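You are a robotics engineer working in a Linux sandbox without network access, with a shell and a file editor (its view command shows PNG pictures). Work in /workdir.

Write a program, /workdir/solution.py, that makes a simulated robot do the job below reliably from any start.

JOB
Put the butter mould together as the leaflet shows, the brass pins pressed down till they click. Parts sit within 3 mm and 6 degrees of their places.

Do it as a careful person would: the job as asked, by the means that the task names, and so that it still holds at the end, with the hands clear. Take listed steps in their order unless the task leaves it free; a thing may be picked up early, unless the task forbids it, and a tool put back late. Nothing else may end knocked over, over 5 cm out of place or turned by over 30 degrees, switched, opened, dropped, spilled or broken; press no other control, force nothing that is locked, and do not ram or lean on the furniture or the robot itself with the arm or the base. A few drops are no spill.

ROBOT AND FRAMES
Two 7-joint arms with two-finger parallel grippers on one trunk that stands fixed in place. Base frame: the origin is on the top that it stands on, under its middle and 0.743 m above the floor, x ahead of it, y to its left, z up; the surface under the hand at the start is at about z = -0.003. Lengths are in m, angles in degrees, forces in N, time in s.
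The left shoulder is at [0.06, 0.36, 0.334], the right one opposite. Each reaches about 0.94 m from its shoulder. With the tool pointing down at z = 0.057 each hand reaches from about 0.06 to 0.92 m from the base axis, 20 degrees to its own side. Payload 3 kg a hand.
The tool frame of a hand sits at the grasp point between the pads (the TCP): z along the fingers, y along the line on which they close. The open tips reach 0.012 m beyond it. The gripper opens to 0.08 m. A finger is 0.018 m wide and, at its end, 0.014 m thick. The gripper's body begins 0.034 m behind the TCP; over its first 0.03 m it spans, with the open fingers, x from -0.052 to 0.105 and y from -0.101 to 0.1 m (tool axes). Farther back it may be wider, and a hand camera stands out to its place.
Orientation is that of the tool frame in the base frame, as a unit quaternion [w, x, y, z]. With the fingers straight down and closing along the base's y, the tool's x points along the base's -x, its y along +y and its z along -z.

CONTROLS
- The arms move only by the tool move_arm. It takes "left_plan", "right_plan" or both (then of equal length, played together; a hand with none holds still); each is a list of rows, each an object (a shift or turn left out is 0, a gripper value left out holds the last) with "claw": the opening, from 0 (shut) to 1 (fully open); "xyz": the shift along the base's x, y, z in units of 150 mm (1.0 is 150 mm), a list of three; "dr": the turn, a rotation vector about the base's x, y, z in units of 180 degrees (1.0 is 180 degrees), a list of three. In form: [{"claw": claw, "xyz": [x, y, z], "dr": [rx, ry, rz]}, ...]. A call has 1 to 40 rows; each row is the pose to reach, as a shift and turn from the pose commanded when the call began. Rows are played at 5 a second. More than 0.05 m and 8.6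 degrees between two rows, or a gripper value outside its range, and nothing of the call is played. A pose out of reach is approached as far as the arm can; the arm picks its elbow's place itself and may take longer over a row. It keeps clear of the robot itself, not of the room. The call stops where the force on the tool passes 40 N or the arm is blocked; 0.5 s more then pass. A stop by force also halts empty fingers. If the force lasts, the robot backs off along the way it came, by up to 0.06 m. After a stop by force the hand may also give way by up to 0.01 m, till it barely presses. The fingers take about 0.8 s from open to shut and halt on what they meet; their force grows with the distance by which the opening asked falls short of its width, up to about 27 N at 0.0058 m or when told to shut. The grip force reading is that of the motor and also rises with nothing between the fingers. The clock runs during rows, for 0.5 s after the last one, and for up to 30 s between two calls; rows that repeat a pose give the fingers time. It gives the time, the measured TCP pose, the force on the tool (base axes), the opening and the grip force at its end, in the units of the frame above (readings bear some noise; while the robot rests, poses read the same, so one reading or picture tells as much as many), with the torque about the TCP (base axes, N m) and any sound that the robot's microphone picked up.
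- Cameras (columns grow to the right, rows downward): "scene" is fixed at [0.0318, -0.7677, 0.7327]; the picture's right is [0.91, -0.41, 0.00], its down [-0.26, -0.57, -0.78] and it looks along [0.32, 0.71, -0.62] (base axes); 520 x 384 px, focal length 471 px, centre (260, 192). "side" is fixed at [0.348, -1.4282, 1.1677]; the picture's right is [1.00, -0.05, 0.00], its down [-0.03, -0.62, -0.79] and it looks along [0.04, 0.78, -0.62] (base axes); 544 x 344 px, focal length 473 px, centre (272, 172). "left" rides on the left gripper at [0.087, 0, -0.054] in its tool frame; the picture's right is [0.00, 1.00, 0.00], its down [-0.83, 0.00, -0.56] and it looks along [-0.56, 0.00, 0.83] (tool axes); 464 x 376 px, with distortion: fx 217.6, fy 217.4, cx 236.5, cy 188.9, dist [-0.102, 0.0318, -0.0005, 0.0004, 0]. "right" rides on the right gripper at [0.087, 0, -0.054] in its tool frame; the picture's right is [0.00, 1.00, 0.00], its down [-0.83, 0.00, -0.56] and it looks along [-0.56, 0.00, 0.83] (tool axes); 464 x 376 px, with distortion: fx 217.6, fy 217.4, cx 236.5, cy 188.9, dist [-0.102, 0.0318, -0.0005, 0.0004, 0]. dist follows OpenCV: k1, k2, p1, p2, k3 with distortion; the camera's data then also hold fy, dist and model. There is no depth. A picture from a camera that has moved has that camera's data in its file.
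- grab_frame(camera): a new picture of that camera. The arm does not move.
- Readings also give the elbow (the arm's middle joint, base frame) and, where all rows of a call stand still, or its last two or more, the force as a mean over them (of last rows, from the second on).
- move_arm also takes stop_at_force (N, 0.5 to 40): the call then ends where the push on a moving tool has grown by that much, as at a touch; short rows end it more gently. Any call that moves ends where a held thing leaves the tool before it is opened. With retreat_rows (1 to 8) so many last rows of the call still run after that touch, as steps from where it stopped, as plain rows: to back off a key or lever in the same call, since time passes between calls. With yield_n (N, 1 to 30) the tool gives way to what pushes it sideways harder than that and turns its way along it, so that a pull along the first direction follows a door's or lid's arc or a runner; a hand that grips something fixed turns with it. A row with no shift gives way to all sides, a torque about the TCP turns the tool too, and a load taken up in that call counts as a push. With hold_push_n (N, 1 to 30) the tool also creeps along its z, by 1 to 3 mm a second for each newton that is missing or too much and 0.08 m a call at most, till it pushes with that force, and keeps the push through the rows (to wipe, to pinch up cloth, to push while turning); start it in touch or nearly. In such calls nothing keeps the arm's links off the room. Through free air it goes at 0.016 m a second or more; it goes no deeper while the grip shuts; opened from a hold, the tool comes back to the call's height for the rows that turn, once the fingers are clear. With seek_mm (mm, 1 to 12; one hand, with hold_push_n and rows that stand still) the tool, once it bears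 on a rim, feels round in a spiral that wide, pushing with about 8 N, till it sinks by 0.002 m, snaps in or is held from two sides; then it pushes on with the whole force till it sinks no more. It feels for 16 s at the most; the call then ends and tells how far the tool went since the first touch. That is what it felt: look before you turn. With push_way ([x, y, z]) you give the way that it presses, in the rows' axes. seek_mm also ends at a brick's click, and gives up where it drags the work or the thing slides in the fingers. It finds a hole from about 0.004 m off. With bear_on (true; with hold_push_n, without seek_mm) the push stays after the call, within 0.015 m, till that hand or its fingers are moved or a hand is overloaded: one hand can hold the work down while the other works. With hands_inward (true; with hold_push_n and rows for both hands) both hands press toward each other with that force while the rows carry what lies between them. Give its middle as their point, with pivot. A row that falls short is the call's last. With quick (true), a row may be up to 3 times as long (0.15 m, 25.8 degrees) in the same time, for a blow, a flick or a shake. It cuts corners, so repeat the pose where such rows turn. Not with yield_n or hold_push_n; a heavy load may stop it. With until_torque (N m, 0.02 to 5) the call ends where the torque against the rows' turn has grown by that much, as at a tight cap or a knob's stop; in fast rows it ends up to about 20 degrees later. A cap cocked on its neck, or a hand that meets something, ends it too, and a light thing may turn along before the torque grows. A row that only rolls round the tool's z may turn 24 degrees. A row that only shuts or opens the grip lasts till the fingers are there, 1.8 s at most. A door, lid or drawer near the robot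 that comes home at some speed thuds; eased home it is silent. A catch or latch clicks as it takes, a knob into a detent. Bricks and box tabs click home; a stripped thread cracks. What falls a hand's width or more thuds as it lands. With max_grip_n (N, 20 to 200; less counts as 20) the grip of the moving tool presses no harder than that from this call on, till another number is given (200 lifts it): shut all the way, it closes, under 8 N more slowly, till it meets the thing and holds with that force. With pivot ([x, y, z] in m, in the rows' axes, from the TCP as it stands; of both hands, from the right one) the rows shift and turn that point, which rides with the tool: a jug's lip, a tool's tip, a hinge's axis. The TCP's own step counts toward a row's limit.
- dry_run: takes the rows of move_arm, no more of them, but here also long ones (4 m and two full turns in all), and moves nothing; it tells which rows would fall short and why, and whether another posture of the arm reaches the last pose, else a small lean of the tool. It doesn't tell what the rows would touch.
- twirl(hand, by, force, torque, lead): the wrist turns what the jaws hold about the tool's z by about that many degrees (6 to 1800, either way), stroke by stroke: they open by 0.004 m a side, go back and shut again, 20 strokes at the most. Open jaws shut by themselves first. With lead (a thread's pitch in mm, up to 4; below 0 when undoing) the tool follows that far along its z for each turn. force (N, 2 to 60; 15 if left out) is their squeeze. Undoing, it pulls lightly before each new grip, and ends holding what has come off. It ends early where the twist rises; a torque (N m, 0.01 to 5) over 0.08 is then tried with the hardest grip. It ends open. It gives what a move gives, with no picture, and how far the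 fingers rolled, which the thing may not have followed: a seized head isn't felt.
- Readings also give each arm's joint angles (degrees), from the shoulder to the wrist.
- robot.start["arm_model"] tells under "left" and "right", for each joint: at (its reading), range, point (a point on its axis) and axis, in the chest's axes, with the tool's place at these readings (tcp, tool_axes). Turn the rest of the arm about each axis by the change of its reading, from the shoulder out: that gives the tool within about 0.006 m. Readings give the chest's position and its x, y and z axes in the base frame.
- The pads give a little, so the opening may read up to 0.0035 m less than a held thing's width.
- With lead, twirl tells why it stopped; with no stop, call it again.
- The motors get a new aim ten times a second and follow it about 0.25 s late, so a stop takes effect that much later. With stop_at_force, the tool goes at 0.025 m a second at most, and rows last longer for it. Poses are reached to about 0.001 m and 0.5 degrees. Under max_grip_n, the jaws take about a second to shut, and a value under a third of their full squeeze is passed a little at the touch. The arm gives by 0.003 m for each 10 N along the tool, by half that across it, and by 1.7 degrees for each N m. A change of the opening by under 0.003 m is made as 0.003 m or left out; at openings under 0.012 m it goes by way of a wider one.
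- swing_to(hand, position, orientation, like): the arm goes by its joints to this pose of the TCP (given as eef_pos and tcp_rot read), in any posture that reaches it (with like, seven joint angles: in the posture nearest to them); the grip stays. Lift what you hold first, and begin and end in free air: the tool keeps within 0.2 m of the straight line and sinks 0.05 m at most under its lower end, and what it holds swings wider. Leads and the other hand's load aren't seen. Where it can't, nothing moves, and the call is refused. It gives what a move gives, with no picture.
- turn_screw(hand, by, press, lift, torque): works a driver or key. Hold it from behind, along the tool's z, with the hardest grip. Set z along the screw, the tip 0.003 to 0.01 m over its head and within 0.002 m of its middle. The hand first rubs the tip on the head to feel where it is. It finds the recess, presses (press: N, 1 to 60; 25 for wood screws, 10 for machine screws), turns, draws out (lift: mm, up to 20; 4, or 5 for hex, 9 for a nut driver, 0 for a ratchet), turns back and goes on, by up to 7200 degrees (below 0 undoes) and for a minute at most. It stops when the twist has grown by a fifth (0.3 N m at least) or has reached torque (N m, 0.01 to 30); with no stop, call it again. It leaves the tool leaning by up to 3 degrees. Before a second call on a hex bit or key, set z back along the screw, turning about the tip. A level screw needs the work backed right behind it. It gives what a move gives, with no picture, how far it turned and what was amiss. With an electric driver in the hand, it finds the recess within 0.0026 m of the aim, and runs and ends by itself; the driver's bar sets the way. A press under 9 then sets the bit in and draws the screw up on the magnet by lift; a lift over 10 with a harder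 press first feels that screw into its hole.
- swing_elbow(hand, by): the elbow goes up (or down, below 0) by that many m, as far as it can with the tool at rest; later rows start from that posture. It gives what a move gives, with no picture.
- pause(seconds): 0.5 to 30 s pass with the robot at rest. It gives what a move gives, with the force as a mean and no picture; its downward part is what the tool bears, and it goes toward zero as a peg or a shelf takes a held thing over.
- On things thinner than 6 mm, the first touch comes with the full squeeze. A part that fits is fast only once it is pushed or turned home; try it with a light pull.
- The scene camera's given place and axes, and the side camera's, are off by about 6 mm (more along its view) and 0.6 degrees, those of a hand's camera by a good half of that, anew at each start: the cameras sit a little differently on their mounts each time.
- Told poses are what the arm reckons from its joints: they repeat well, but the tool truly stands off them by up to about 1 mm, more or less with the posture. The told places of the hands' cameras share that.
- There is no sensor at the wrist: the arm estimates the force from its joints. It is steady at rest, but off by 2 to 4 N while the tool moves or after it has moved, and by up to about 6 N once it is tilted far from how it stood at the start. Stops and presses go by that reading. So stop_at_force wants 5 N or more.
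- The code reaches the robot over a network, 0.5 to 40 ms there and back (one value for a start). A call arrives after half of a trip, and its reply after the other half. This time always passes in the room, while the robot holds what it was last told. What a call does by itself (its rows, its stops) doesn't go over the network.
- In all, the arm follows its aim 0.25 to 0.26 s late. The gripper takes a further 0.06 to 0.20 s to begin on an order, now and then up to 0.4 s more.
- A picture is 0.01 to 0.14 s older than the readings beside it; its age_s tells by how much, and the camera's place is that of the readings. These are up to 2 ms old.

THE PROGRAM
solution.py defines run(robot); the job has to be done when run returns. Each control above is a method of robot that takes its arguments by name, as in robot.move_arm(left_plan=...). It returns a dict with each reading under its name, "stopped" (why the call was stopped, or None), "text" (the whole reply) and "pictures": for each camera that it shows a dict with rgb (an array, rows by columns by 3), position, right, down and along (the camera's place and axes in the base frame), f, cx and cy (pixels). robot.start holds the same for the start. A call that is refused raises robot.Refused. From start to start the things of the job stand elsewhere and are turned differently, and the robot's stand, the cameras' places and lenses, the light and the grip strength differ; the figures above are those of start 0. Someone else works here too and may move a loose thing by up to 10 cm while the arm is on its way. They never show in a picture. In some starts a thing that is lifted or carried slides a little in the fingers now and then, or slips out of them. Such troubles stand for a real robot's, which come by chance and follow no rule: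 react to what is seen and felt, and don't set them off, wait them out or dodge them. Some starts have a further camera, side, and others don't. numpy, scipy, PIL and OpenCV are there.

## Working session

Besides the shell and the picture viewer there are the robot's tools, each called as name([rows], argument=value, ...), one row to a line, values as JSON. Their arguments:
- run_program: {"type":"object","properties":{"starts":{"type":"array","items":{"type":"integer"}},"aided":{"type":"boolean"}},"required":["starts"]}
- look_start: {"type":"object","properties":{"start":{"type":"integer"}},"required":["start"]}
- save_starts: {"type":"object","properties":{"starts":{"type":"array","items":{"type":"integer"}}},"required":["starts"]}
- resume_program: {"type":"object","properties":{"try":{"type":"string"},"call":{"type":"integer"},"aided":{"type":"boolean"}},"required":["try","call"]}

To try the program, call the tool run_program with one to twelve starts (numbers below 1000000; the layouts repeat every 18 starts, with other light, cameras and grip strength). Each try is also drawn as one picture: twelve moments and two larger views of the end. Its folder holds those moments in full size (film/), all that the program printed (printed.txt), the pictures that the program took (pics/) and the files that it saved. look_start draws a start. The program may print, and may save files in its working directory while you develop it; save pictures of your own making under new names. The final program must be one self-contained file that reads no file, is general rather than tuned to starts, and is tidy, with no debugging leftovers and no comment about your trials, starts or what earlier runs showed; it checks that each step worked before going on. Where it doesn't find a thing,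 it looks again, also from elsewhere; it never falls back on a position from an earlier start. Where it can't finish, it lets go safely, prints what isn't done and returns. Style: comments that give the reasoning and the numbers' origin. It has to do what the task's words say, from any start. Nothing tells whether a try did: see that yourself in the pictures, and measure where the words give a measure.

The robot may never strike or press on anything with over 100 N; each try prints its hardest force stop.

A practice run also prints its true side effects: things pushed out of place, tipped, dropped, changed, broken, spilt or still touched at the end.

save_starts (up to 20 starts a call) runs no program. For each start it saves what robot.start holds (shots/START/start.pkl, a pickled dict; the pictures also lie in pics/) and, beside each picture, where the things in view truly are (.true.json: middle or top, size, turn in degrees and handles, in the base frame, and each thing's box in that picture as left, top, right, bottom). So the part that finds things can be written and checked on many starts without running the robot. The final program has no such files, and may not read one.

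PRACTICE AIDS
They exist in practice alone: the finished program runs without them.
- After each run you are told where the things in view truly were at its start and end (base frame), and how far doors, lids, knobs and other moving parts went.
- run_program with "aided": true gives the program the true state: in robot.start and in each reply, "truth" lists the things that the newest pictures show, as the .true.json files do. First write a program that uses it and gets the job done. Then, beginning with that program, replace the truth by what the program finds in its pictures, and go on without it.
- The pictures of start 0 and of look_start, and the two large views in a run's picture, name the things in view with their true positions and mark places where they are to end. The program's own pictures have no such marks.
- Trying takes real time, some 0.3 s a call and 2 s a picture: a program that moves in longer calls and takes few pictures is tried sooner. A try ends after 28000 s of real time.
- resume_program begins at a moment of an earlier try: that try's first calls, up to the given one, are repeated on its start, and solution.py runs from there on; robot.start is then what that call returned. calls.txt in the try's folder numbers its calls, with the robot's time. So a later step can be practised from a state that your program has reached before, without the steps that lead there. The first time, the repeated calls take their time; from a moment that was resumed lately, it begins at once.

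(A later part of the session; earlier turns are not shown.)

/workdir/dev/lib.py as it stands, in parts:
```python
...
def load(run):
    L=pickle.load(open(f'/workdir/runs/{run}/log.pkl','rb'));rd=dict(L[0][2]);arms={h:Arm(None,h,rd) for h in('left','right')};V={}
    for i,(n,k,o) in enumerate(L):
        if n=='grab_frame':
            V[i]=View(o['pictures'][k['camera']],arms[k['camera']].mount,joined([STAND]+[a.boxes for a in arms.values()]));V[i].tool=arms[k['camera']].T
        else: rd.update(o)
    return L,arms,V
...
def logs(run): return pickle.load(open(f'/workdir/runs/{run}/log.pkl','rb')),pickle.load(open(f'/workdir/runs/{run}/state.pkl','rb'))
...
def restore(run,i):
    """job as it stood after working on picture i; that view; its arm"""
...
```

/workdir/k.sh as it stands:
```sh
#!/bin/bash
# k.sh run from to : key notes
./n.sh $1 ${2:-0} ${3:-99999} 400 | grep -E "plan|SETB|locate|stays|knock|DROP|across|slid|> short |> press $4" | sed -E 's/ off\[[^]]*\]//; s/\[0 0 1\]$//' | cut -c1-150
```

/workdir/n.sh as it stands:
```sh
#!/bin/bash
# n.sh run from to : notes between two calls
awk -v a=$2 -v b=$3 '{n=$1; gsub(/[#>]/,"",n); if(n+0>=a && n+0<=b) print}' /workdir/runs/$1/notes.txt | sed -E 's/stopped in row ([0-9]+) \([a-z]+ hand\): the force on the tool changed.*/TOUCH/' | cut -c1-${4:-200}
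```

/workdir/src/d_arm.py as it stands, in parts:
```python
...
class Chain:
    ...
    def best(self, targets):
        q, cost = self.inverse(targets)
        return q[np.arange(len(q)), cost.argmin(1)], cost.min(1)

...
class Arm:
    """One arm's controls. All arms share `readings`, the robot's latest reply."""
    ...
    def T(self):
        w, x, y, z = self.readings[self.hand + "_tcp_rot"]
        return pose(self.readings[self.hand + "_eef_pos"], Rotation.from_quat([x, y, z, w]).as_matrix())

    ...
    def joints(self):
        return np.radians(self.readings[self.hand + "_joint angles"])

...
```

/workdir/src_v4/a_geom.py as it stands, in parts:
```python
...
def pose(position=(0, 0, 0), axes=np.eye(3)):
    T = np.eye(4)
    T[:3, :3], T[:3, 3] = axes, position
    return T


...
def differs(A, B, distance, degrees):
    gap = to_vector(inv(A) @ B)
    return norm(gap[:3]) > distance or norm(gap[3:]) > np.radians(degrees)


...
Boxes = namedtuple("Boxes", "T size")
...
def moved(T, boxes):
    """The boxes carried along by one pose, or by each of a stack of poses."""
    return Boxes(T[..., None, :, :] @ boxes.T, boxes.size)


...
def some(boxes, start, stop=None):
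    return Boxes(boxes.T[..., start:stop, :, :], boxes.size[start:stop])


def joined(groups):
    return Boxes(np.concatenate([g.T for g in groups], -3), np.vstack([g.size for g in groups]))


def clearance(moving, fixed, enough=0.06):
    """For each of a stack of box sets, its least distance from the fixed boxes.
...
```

```bash
cd /workdir; ./k.sh 021_start16 380 | cut -c1-150; ./n.sh 021_start16 500 552 260 | grep -v -E 'held|track' | cut -c1-230| head -44
```

```text
384> stays <brass err[-14.8 56.6 1.2 0.2 5]> 0.00
384> locate <brass err[0.7 1.2 0.8 0.5 86]> 0.67 [0.25 0.26 0.51 0.67]
384> plan left <brass err[0.7 1.2 0.8 0.5 86]> 1.78 Carry 0.02 -1.00 0.00 seat [-0.078 0 0.008] 
407> across 1 <brass err[-2 4 -0.8 5.3 0]> <base off[3.2 -7.8 -0.3 -0 0 0.3] err[0.2 0 1.3 -0.2 0]> [0 0 0 0 0 0] -0.01 [0.707 61]
411> short 84.34 1 <brass err[-2.1 4.6 -0.6 5.6 6]>
414> slid <brass err[-1.9 4.4 -0.7 5.7 6]> 0.56
414> slid <brass err[-7 21.9 -2.6 5.7 6]> 0.62
414> across 1 <brass err[-2 4.6 -1.4 5.7 6]> <base off[3 -7.7 -0.4 -0.1 0 0.1] err[-0 0.1 1.1 -0.4 0]> [0 0 0 0 0 0] -0.00 [0.533 59]
418> short 83.65 2 <brass err[-1.6 3.5 -1.3 5.6 6]>
421> slid <brass err[-1.3 4.4 -5.5 5.6 6]> 0.56
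421> slid <brass err[-1.2 4.2 -3.7 5.6 6]> 0.56
421> across 1 <brass err[-1.2 3.7 -0.3 5.6 6]> <base off[3.1 -7.5 -0.2 -0 -0 0.2] err[0.1 0.3 1.4 -0.3 0]> [0 0 0 0 0 0] -0.01 [0.531 60]
425> short 84.21 3 <brass err[-1.1 4.5 -0.6 5.7 6]>
428> slid <brass err[-1.2 7.1 -5.4 5.6 6]> 0.65
428> across 1 <brass err[-0.7 4.7 -0.9 5.6 6]> <base off[3.2 -7.6 -0.1 -0 -0 0.1] err[0.2 0.2 1.4 -0.4 0]> [0 0 0 0 0 0] -0.00 [0.558 60]
432> short 83.92 4 <brass err[-1.2 3.7 -0.8 5.8 6]>
435> across 1 <brass err[-1.2 3.8 -0.7 5.7 6]> <base off[3.2 -7.8 0 -0 -0 0.1] err[0.2 0 1.5 -0.4 0]> [0 0 0 0 0 0] -0.00 [0.569 60]
439> short 84.10 5 <brass err[-1 4.2 -0.6 5.1 6]>
442> across 1 <brass err[-1.2 4 -0.5 5.3 6]> <base off[3.2 -7.7 -0.1 -0 -0 0.2] err[0.2 0.1 1.4 -0.3 0]> [0 0 0 0 0 0] -0.00 [0.58 60]
446> short 83.82 6 <brass err[-1 4.3 -0.9 5.7 6]>
449> slid <brass err[-2.2 10.1 -6.2 5.6 6]> 0.57
449> slid <brass err[-1 6.3 -5.8 5.6 6]> 0.58
449> across 1 <brass err[-0.7 4.5 -0.4 5.7 6]> <base off[3.1 -7.7 -0.1 0 -0 0.1] err[0.1 0.1 1.5 -0.4 0]> [0 0 0 0 0 0] -0.00 [0.504 59]
453> short 84.26 7 <brass err[-1.4 4 -0.5 5.6 6]>
456> slid <brass err[-2 5.1 -0.6 5.7 6]> 0.57
456> across 1 <brass err[-1.7 4.2 -0.6 5.7 6]> <base off[3.1 -7.7 0 -0 -0 0.1] err[0.1 0.1 1.5 -0.4 0]> [0 0 0 0 0 0] -0.00 [0.537 61]
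460> short 84.79 8 <brass err[-1.4 4.5 0.1 5.7 6]>
461> SETBACK the left arm did not get the brass pin into its place
461> plan left <brass err[-1.5 4.2 -0.2 5.7 6]> 2.08 Carry 0.02 -0.10 -0.10 seat [0.078 0 0.008] 
468> slid <brass err[-4.5 -3.8 -6.8 6 6]> 0.59
472> across 2 <brass err[0.5 1.8 0.6 6 6]> <base off[3.9 -5.9 -0.6 0.2 -0 0.3] err[0.9 1.9 1 -0.2 0]> [0.06 0.31 1.06 -0.08 -0.02 0.02] 0.73 [0.761 58
478> short 4.03 1 <brass err[0.7 1.8 0.1 5.7 0]>
493> SETBACK the right arm did not get through
501> SETBACK the right arm did not get through
513> SETBACK the right arm did not get through
519> SETBACK the left arm did not get through
528> SETBACK the left arm did not get through
537> SETBACK the left arm did not get through
  #500 move r 767.50 [251.7 295.1 251.7] [57 29 20 92 -11 60 -56] [0.9 0.3 1.2] 33.30  right hand out of reach, approached as far as the arm can: row 1 (row 1: the arm would meet the other arm; short by 0.002 m and 5.0 degrees) | 
  #501 move r 768.20 [251.7 295.1 251.7] [57 29 20 92 -11 60 -56] [1.1 0.3 1.3] 33.30  right hand out of reach, approached as far as the arm can: row 1 (row 1: the arm would meet the other arm; short by 0.002 m and 6.0 degrees) | 
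501> SETBACK the right arm did not get through
  #502 swin l 770.70 [-284.7 648.9 550] [-135 -18 -4 106 -1 92 1] [-0.9 0.8 0.6] 34.60  head pan, tilt: [29.3, 64.1] 
503> REFUSED swing_to it found no way there; nothing moved
  #504 move r 771.80 [251.3 296.6 250.1] [59 29 18 92 -10 61 -44] [-0.1 -0.2 1.7] 33.30  head pan, tilt: [29.3, 64.1] 
  #505 move r 772.70 [249.7 295.6 248.6] [60 29 16 92 -9 61 -33] [-0.3 1.2 0.9] 33.30  head pan, tilt: [29.3, 64.1] 
  #506 move r 774.00 [247.7 296.7 247.7] [60 29 17 92 -9 60 -21] [-0.8 1 0.5] 33.30  head pan, tilt: [29.3, 64.1] 
  #507 move r 774.90 [247 297.2 246.2] [62 29 15 92 -8 60 -9] [-0.4 -0.4 0.9] 33.30  head pan, tilt: [29.3, 64.1] 
  #508 move r 775.90 [246.1 297.5 245.3] [58 30 19 92 -11 60 4] [0.8 -0.4 -0.7] 33.30  head pan, tilt: [29.3, 64.1] 
  #509 move r 776.80 [244.8 297.9 245.5] [59 29 18 92 -10 60 10] [0.8 0.6 -0.1] 33.30  right hand out of reach, approached as far as the arm can: row 2 (row 2: the arm would meet the other arm; short by 0.001 m and 5.0 degrees) | 
  #510 move r 777.50 [245 297.9 245.5] [59 29 18 92 -10 60 10] [0.9 0.8 -0.3] 33.30  right hand out of reach, approached as far as the arm can: row 1 (row 1: the arm would meet the other arm; short by 0.0 m and 6.0 degrees) | head
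  #511 move r 778.20 [245 297.9 245.5] [59 29 18 92 -10 60 10] [1 0.6 -0.2] 33.30  right hand out of reach, approached as far as the arm can: row 1 (row 1: the arm would meet the other arm; short by 0.001 m and 6.0 degrees) | head
  #512 move r 778.90 [245 297.9 245.5] [59 29 18 92 -10 60 10] [0.9 0.7 -0.1] 33.30  right hand out of reach, approached as far as the arm can: row 1 (row 1: the arm would meet the other arm; short by 0.001 m and 6.0 degrees) | he
  #513 move r 779.70 [245 297.9 245.5] [59 29 18 92 -10 60 10] [0.8 0.7 -0.1] 33.30  right hand out of reach, approached as far as the arm can: row 1 (row 1: the arm would meet the other arm; short by 0.001 m and 6.0 degrees) | he
513> SETBACK the right arm did not get through
514> REFUSED swing_to it found no way there; nothing moved
  #515 move l 782.80 [-192.2 733 549.5] [-148 -19 20 106 6 93 -5] [-2.6 -0.7 0.2] 34.60  head pan, tilt: [29.3, 64.1] 
  #516 move l 784.20 [-169.5 744.4 550] [-164 -23 33 106 12 94 -11] [-1.9 -1 0.2] 34.60  left hand out of reach, approached as far as the arm can: row 2 (row 2: the arm would meet the other arm; short by 0.025 m and 3.0 degrees) |
  #517 move l 784.90 [-169.8 744.3 550] [-164 -23 33 106 12 94 -11] [-1.8 -0.9 0] 34.60  left hand out of reach, approached as far as the arm can: row 1 (row 1: the arm would meet the other arm; short by 0.028 m and 4.0 degrees) |
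  #518 move l 785.60 [-169.8 744.3 550] [-164 -23 33 106 12 94 -11] [-1.8 -1 0.2] 34.60  left hand out of reach, approached as far as the arm can: row 1 (row 1: the arm would meet the other arm; short by 0.029 m and 4.0 degrees) |
  #519 move l 786.40 [-169.8 744.3 550] [-164 -23 33 106 12 94 -11] [-1.8 -0.8 0.2] 34.60  left hand out of reach, approached as far as the arm can: row 1 (row 1: the arm would meet the other arm; short by 0.028 m and 4.0 degrees)
519> SETBACK the left arm did not get through
520> REFUSED swing_to it found no way there; nothing moved
  #521 move l 787.40 [-169.8 744.3 550] [-164 -23 33 106 12 94 -11] [-1.9 -0.8 0.2] 34.60  left hand out of reach, approached as far as the arm can: row 1 (row 1: the arm would meet the other arm; short by 0.023 m and 3.0 degrees)
  #522 move l 788.10 [-169.8 744.3 550] [-164 -23 33 106 12 94 -11] [-1.9 -0.9 0.2] 34.60  left hand out of reach, approached as far as the arm can: row 1 (row 1: the arm would meet the other arm; short by 0.027 m and 4.0 degrees)
  #523 move l 788.90 [-169.8 744.3 550] [-164 -23 33 106 12 94 -11] [-1.9 -1 0.2] 34.60  left hand out of reach, approached as far as the arm can: row 1 (row 1: the arm would meet the other arm; short by 0.029 m and 4.0 degrees) |
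  #524 move l 789.60 [-169.8 744.3 550] [-164 -23 33 106 12 94 -11] [-1.9 -1.1 0.4] 34.60  left hand out of reach, approached as far as the arm can: row 1 (row 1: the arm would meet the other arm; short by 0.03 m and 4.0 degrees) 
  #525 move l 790.30 [-169.8 744.3 550] [-164 -23 33 106 12 94 -11] [-2.1 -0.9 0.3] 34.60  left hand out of reach, approached as far as the arm can: row 1 (row 1: the arm would meet the other arm; short by 0.028 m and 4.0 degrees)
  #526 move l 791.00 [-169.8 744.3 550] [-164 -23 33 106 12 94 -11] [-1.7 -0.9 0.2] 34.60  left hand out of reach, approached as far as the arm can: row 1 (row 1: the arm would meet the other arm; short by 0.028 m and 4.0 degrees)
  #527 move l 791.70 [-169.8 744.3 550] [-164 -23 33 106 12 94 -11] [-1.8 -0.9 0.3] 34.60  left hand out of reach, approached as far as the arm can: row 1 (row 1: the arm would meet the other arm; short by 0.029 m and 4.0 degrees)
  #528 move l 792.50 [-169.8 744.3 550] [-164 -23 33 106 12 94 -11] [-2 -0.9 0.3] 34.60  left hand out of reach, approached as far as the arm can: row 1 (row 1: the arm would meet the other arm; short by 0.029 m and 4.0 degrees) |
528> SETBACK the left arm did not get through
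529> REFUSED swing_to it found no way there; nothing moved
  #530 move l 793.50 [-169.8 744.3 550] [-164 -23 33 106 12 94 -11] [-1.8 -0.9 0.3] 34.60  left hand out of reach, approached as far as the arm can: row 1 (row 1: the arm would meet the other arm; short by 0.023 m and 3.0 degrees)
  #531 move l 794.20 [-169.8 744.3 550] [-164 -23 33 106 12 94 -11] [-1.8 -0.8 0.3] 34.60  left hand out of reach, approached as far as the arm can: row 1 (row 1: the arm would meet the other arm; short by 0.027 m and 4.0 degrees)
  #532 move l 795.00 [-169.8 744.3 550] [-164 -23 33 106 12 94 -11] [-1.7 -0.9 0.3] 34.60  left hand out of reach, approached as far as the arm can: row 1 (row 1: the arm would meet the other arm; short by 0.029 m and 4.0 degrees)
  #533 move l 795.70 [-169.8 744.3 550] [-164 -23 33 106 12 94 -11] [-1.9 -1.1 0.1] 34.60  left hand out of reach, approached as far as the arm can: row 1 (row 1: the arm would meet the other arm; short by 0.03 m and 4.0 degrees) 
  #534 move l 796.40 [-169.8 744.3 550] [-164 -23 33 106 12 94 -11] [-1.8 -0.9 0.1] 34.60  left hand out of reach, approached as far as the arm can: row 1 (row 1: the arm would meet the other arm; short by 0.028 m and 4.0 degrees)
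  #535 move l 797.10 [-169.8 744.3 550] [-164 -23 33 106 12 94 -11] [-1.9 -0.8 0.2] 34.60  left hand out of reach, approached as far as the arm can: row 1 (row 1: the arm would meet the other arm; short by 0.028 m and 4.0 degrees)
  #536 move l 797.90 [-169.8 744.3 550] [-164 -23 33 106 12 94 -11] [-1.7 -1 0.2] 34.60  left hand out of reach, approached as far as the arm can: row 1 (row 1: the arm would meet the other arm; short by 0.029 m and 4.0 degrees) |
  #537 move l 798.60 [-169.8 744.3 550] [-164 -23 33 106 12 94 -11] [-1.9 -0.9 0.1] 34.60  left hand out of reach, approached as far as the arm can: row 1 (row 1: the arm would meet the other arm; short by 0.029 m and 4.0 degrees)
537> SETBACK the left arm did not get through
538> REFUSED swing_to it found no way there; nothing moved
```

```bash
cd /workdir; ./n.sh 021_start16 461 499 260 | grep -v -E 'held|track' | sed 's/head pan.*//; s/out of reach, approached as far as the arm can//' | cut -c1-190; cd dev; cat > r7.py <<'EOF'
from lib import *
run='021_start16';L,S=logs(run)
for i in (486,493,501,509,516):
    j,v,a=restore(run,472)
    for n,k,o in L[:i+1]:j.left.readings.update(o)
    A,B=j.right.boxes,j.left.boxes
    d=np.array([[clearance(moved(pose()[None],some(A,a,a+1)),some(B,b,b+1),.2)[0] for b in range(len(B.size))] for a in range(len(A.size))])
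    print(i,[(divmod(int(k),d.shape[1]),round(d.flat[k]*1e3)) for k in np.argsort(d,None)[:5]])
EOF
python r7.py
```

```text
  #461 move l 704.30 [206.3 146.2 194.8] [47 22 17 129 -12 114 0] [-1.5 -1.1 -1.4] 18.60  
461> SETBACK the left arm did not get the brass pin into its place
461> plan left <brass off[0 -0 0 -0 -0 0] err[-1.5 4.2 -0.2 5.7 6]> 2.08 Carry 0.02 -0.10 -0.10 seat [0.078 0 0.008] [0 0 1]
  #462 swin l 716.20 [242.8 302.2 229] [40 1 -58 155 30 106 11] [-1.8 -4.2 0.7] 18.60  
  #466 move l 719.80 [243.4 306 196.7] [41 13 -57 153 34 106 1] [-1.9 -4.7 1.4] 18.60  
468> slid <brass off[-4.3 0.1 -5 -0.2 -3.3 -0] err[-4.5 -3.8 -6.8 6 6]> 0.59
  #469 swin r 724.60 [269.7 192.9 248.1] [46 7 22 130 30 25 -62] [0 2.2 0.7] 33.30  
  #472 swin r 728.10 [510.2 -360.7 450.4] [1 -20 -1 122 -0 78 0] [-0.2 1.4 0.2] 33.30  
472> across 2 <brass off[0.6 0 2.1 -0 -6.4 -0] err[0.5 1.8 0.6 6 6]> <base off[3.9 -5.9 -0.6 0.2 -0 0.3] err[0.9 1.9 1 -0.2 0]> [0.06 0.31 1.06 -0.08 -0.02 0.02] 0.73 [0.761 58]
  #474 move l 729.80 [243 302.8 194.7] [38 21 -52 150 36 113 -4] [-1.6 -5.2 0.3] 18.60  
  #475 move l 730.70 [243.6 303.2 192.5] [37 22 -52 150 36 113 -5] [-1.5 -5.4 0.7] 18.60  
  #476 move l 734.20 [244 302.7 164.2] [35 29 -47 148 38 113 -10] [-1.2 -4.8 2.7] 18.60  
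  #477 move l 737.90 [243.6 302.8 131.8] [33 36 -43 146 41 111 -14] [-0.8 -4.3 1.7] 18.60  
  #478 move l 741.50 [243.3 303.5 106.3] [30 41 -40 144 42 110 -16] [-1.5 -4.6 -3.5] 18.60 TOUCH
478> short 4.03 1 <brass off[0.6 0 2.1 -0 -6.4 -0] err[0.7 1.8 0.1 5.7 0]>
  #479 move l 742.90 [243.3 303.5 106.2] [30 41 -40 144 42 110 -16] [-1.3 -4.4 1.4] 34.60  
  #480 move l 744.80 [243.1 302.8 166.9] [34 27 -47 148 38 112 -9] [-1.9 -5.1 -0.3] 34.60  
  #481 move l 745.70 [243 302.7 197] [37 20 -52 150 36 114 -4] [-1.6 -5.8 -0.2] 34.60  
  #482 swin l 748.70 [318.4 585.7 281.3] [-19 1 -34 128 18 103 -2] [-1.3 -3.4 0] 34.60  
  #483 swin l 751.30 [59.9 810 550.3] [-88 -18 -2 106 -0 92 0] [-1.8 -0.9 0.2] 34.60  
  #484 swin r 753.80 [522.3 -8.4 376.4] [30 4 7 107 -1 69 -30] [0 1 -0.7] 33.30  
485> REFUSED swing_to it found no way there; nothing moved
  #486 move r 755.00 [502.2 39.2 362.1] [40 7 2 105 0 68 -35] [0.1 0.2 1] 33.30  
  #487 move r 756.00 [478.9 83.6 349.1] [42 10 5 103 -1 66 -38] [0.4 0.1 -0.4] 33.30  
  #488 move r 757.00 [450.4 126.6 333.6] [44 13 8 101 -2 66 -42] [-0.3 -0.1 -1] 33.30  
  #489 move r 757.90 [417.5 168.7 318.9] [46 16 10 99 -2 64 -45] [0.7 0.1 1] 33.30  
  #490 move r 759.00 [378.4 207.3 301.8] [49 19 13 98 -4 63 -47] [-0.8 0.3 0.1] 33.30  
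  #491 move r 760.00 [336.3 242.5 283.7] [52 23 16 95 -6 63 -50] [0.8 -0.5 0.5] 33.30  
  #492 move r 761.70 [292 274.2 267.1] [55 26 18 93 -8 62 -53] [-0.4 -1.4 1.1] 33.30  
  #493 move r 762.80 [252.3 295.9 251.8] [57 29 20 92 -11 61 -55] [0.8 -0.9 0.9] 33.30  right hand : row 3 (row 3: the arm would meet the other arm; short by 0.014 m and 2.0 degrees) | 
493> SETBACK the right arm did not get through
  #494 swin l 763.80 [60.1 810.1 550] [-88 -18 -2 106 -0 92 0] [-2.4 -0.3 0.8] 34.60  
495> REFUSED swing_to it found no way there; nothing moved
  #496 move r 764.60 [252.5 295.7 251.9] [57 29 20 92 -11 61 -55] [0.8 -0.5 0.2] 33.30  right hand : row 1 (row 1: the arm would meet the other arm; short by 0.002 m and 3.0 degrees) | 
  #497 move r 765.30 [251.7 295.1 251.7] [57 29 20 92 -11 60 -56] [1.1 0.3 1.1] 33.30  right hand : row 1 (row 1: the arm would meet the other arm; short by 0.002 m and 5.0 degrees) | 
  #498 move r 766.00 [251.7 295.1 251.7] [57 29 20 92 -11 60 -56] [0.9 0.1 1.3] 33.30  right hand : row 1 (row 1: the arm would meet the other arm; short by 0.002 m and 6.0 degrees) | 
  #499 move r 766.80 [251.6 295.1 251.7] [57 29 20 92 -11 60 -56] [1.1 0.3 1.2] 33.30  right hand : row 1 (row 1: the arm would meet the other arm; short by 0.002 m and 5.0 degrees) | Traceback (most recent call last):
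  File "/workdir/dev/r7.py", line 4, in <module>
    j,v,a=restore(run,472)
          ~~~~~~~^^^^^^^^^
  File "/workdir/dev/lib.py", line 44, in restore
    j=Job(Fake(rd));st=S[i];sc=j.scene;sc.table.rest,sc.table.offset=st['table'];j.room=ROOM
                       ~^^^
KeyError: 472
```

View /workdir/runs/021_start16/film.png

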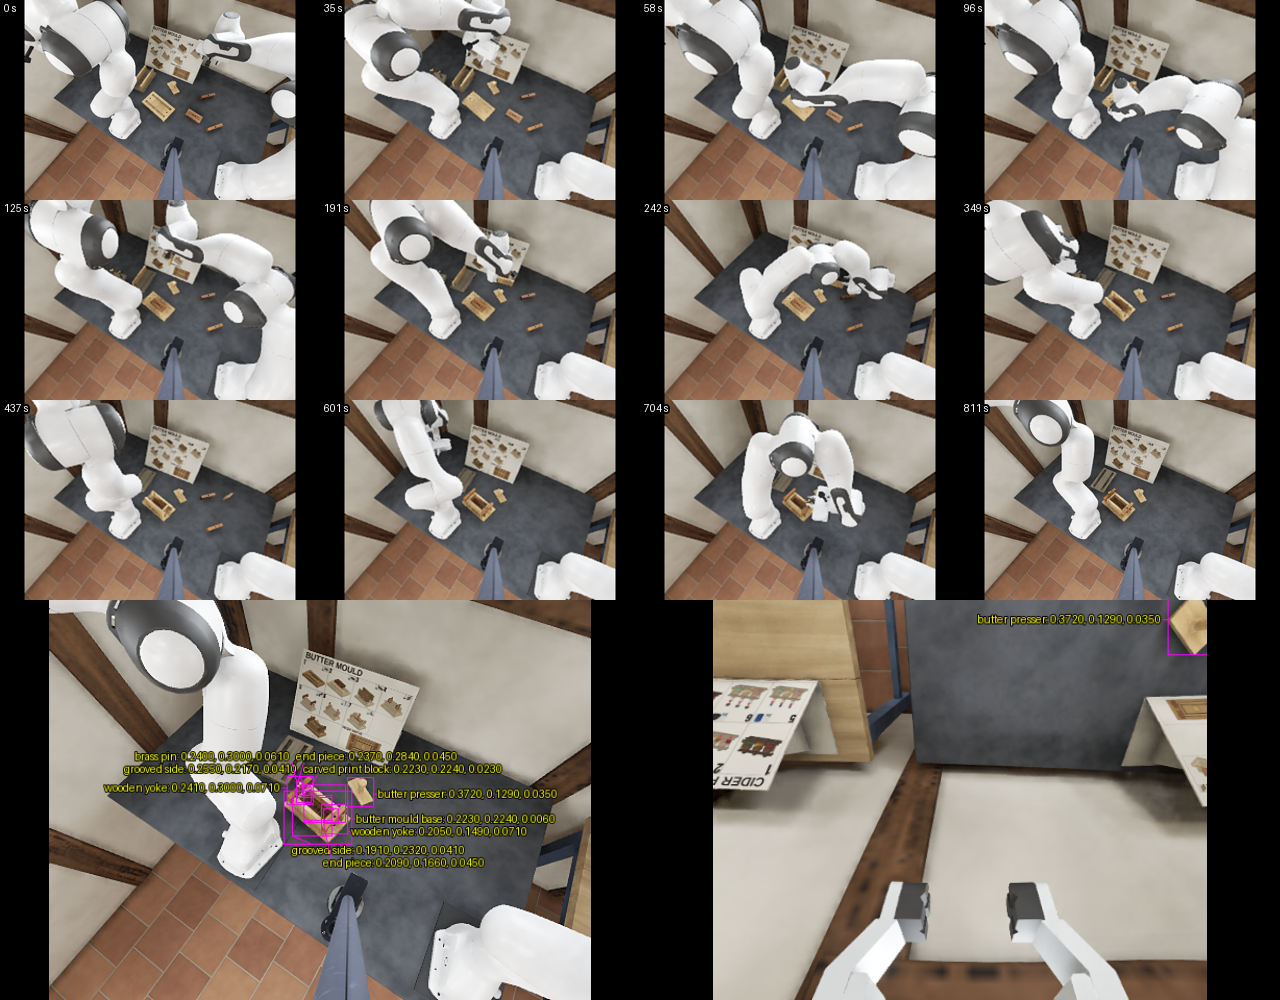

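```bash
cd /workdir/dev; cat > r7.py <<'EOF'
from lib import *
import glob,re
def pairs(A,B):
    d=np.array([clearance(Boxes(B.T[:,None],B.size[:1]*0),some(A,a,a+1),.3)*0+[clearance(moved(pose()[None],some(A,a,a+1)),some(B,b,b+1),.2)[0] for b in range(len(B.size))] for a in range(len(A.size))])
    return [(*divmod(int(k),d.shape[1]),round(d.flat[k]*1e3)) for k in np.argsort(d,None)[:3]]
for run in sorted(glob.glob('/workdir/runs/0[12]*')):
    run=run.split('/')[-1]
    try:L=pickle.load(open(f'/workdir/runs/{run}/log.pkl','rb'))
    except:continue
    if 'arm_model' not in L[0][2]:continue
    rd=dict(L[0][2]);arms={h:Arm(None,h,rd) for h in('left','right')};last=None;best=(1,)
    for i,(n,k,o) in enumerate(L):
        rd.update(o)
        if n not in('move_arm','swing_to') or 'refused' in o:continue
        h=k.get('hand') or('left' if 'left_plan' in k else 'right');a=arms[h];b=arms['left' if h=='right' else 'right']
        m=re.search(r'would meet ([a-z\' ]+)',o['text']);B=joined([b.boxes,b.chain.foot])
        if m:
            if last is None or differs(last,a.T,.02,10):print(run,i,h,m[1],pairs(a.boxes,B),np.degrees(a.joints).round().astype(int),np.degrees(b.joints[:2]).round())
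            last=a.T
        else:
            d=clearance(moved(pose()[None],a.boxes),B)[0]
            if d<best[0]:best=(d,i,a.boxes,B)
    if best[0]<.025:print('   ok',run,best[1],pairs(*best[2:]))
EOF
python r7.py; python - <<'EOF'
import pickle
L=pickle.load(open('/workdir/runs/021_start16/log.pkl','rb'))
print(L[485][1],L[503][1],L[514][1]);print(L[0][2]['arm_model']['left']['range'])
EOF
```

```text
   ok 010_start0 299 [(16, 1, 19), (16, 2, 29), (15, 1, 33)]
011_start1 179 right the robot's body [(16, 0, 26), (15, 0, 28), (16, 3, 31)] [ 29  48  52 104 -31  56  72] [-10. -38.]
   ok 011_start1 258 [(1, 19, 15), (1, 18, 18), (3, 16, 21)]
011_start6 185 left the other arm [(19, 1, -5), (18, 1, 0), (19, 2, 5)] [  61   18   16  130  -14    6 -175] [-48.  -2.]
   ok 011_start6 172 [(19, 1, -5), (18, 1, 1), (19, 2, 5)]
   ok 013_start11 185 [(8, 1, 12), (8, 2, 22), (7, 1, 25)]
   ok 013_start16 123 [(1, 16, 12), (3, 16, 17), (3, 15, 33)]
   ok 013_start25 477 [(7, 1, 14), (7, 2, 24), (7, 0, 42)]
   ok 013_start6 408 [(18, 1, 10), (18, 2, 14), (19, 1, 16)]
   ok 013_start8 215 [(7, 1, 21), (7, 2, 31), (16, 2, 56)]
015_start14 144 left the other arm [(7, 4, 8), (16, 1, 21), (16, 2, 26)] [  64   38   13   86  -10   57 -123] [-135.  -18.]
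015_start14 408 left the other arm [(16, 1, 8), (16, 2, 18), (15, 1, 27)] [ 74  23   5 105   5  51 -87] [-125.   -2.]
   ok 015_start14 418 [(1, 16, 6), (2, 16, 16), (1, 15, 24)]
   ok 015_start23 487 [(8, 1, 17), (8, 3, 27), (8, 4, 70)]
   ok 015_start9 61 [(7, 1, 14), (7, 4, 20), (7, 0, 20)]
   ok 017_start10 400 [(8, 4, 16), (17, 1, 16), (17, 3, 26)]
017_start14 391 left the other arm [(17, 1, 9), (7, 4, 16), (17, 2, 17)] [ 76  22   3 106   8  50 -71] [-107.  -18.]
   ok 017_start14 390 [(17, 1, 10), (7, 4, 16), (17, 2, 17)]
   ok 017_start3 392 [(17, 1, 19), (7, 4, 22), (17, 3, 29)]
   ok 018_start16 75 [(1, 16, 7), (3, 16, 15), (3, 15, 32)]
   ok 019_start0 351 [(7, 1, 21), (7, 2, 31), (6, 1, 90)]
019_start1 250 left the other arm [(16, 1, 9), (16, 2, 17), (15, 2, 36)] [  57   17   17  120   -7   45 -158] [-58. -25.]
   ok 019_start1 241 [(1, 7, 20), (2, 7, 30), (1, 6, 81)]
   ok 019_start13 288 [(8, 4, 18), (7, 4, 18), (8, 1, 42)]
   ok 019_start25 412 [(7, 1, 25), (7, 0, 37), (7, 4, 37)]
020_start6 961 left the other arm [(17, 1, 10), (17, 2, 16), (16, 1, 20)] [ 61  17  21 118   3  40 -46] [-90. -20.]
   ok 020_start6 960 [(17, 1, 11), (17, 2, 17), (16, 1, 22)]
   ok 020_start9 933 [(8, 1, 17), (17, 1, 18), (16, 1, 22)]
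   ok 021_start12 625 [(7, 1, 25), (7, 0, 32), (7, 4, 33)]
021_start16 493 right the other arm [(17, 1, 16), (17, 3, 26), (7, 4, 27)] [ 57  29  20  92 -11  61 -55] [-88. -18.]
021_start16 509 right the other arm [(16, 1, 4), (7, 4, 9), (15, 1, 13)] [ 59  29  18  92 -10  60  10] [-135.  -18.]
021_start16 516 left the other arm [(4, 8, 11), (4, 7, 15), (4, 16, 22)] [-164  -23   33  106   12   94  -11] [59. 29.]
   ok 021_start16 508 [(16, 1, 7), (7, 4, 11), (15, 1, 17)]
   ok 021_start17 411 [(19, 1, 19), (16, 1, 27), (19, 3, 29)]
{'hand': 'right', 'position': [0.24068301786078494, 0.30134732476654097, 0.24785055096519978], 'orientation': [-0.0017992766227884385, 0.9297355469763026, -0.3682232440023675, -0.0004667640549944455], 'like': [74.66704609195479, 28.293027874344435, 0.050229164745416305, 91.41982899421116, 0.007979581869067645, 60.08149701715869, -62.07817412025361]} {'hand': 'right', 'position': [0.24068301067830544, 0.30134730742593135, 0.24785056194171845], 'orientation': [0.000495408782195624, -0.14597708991818506, 0.9892862244840821, 0.0017916012912674592], 'like': [74.63446377161458, 28.274576226889398, 0.0785431372831822, 91.44932812725804, -0.007430641870808963, 60.07048042667391, 57.921825873185185]} {'hand': 'left', 'position': [0.28502249204492447, 0.7495974010276335, 0.549887748016016], 'orientation': [0.0006558442214981987, -0.4994558557804816, 0.8663389621560624, 0.0004697289649950018], 'like': [-57.62023943994153, -17.998314286073114, -1.8772034810018339, 105.877191523929, -0.5987134941894976, 92.02217769839733, 0.50272638910877]}
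[[-164.0, 164.0], [-99.0, 99.0], [-164.0, 164.0], [6.0, 174.0], [-164.0, 164.0], [-33.0, 179.0], [-209.0, 119.0]]
```

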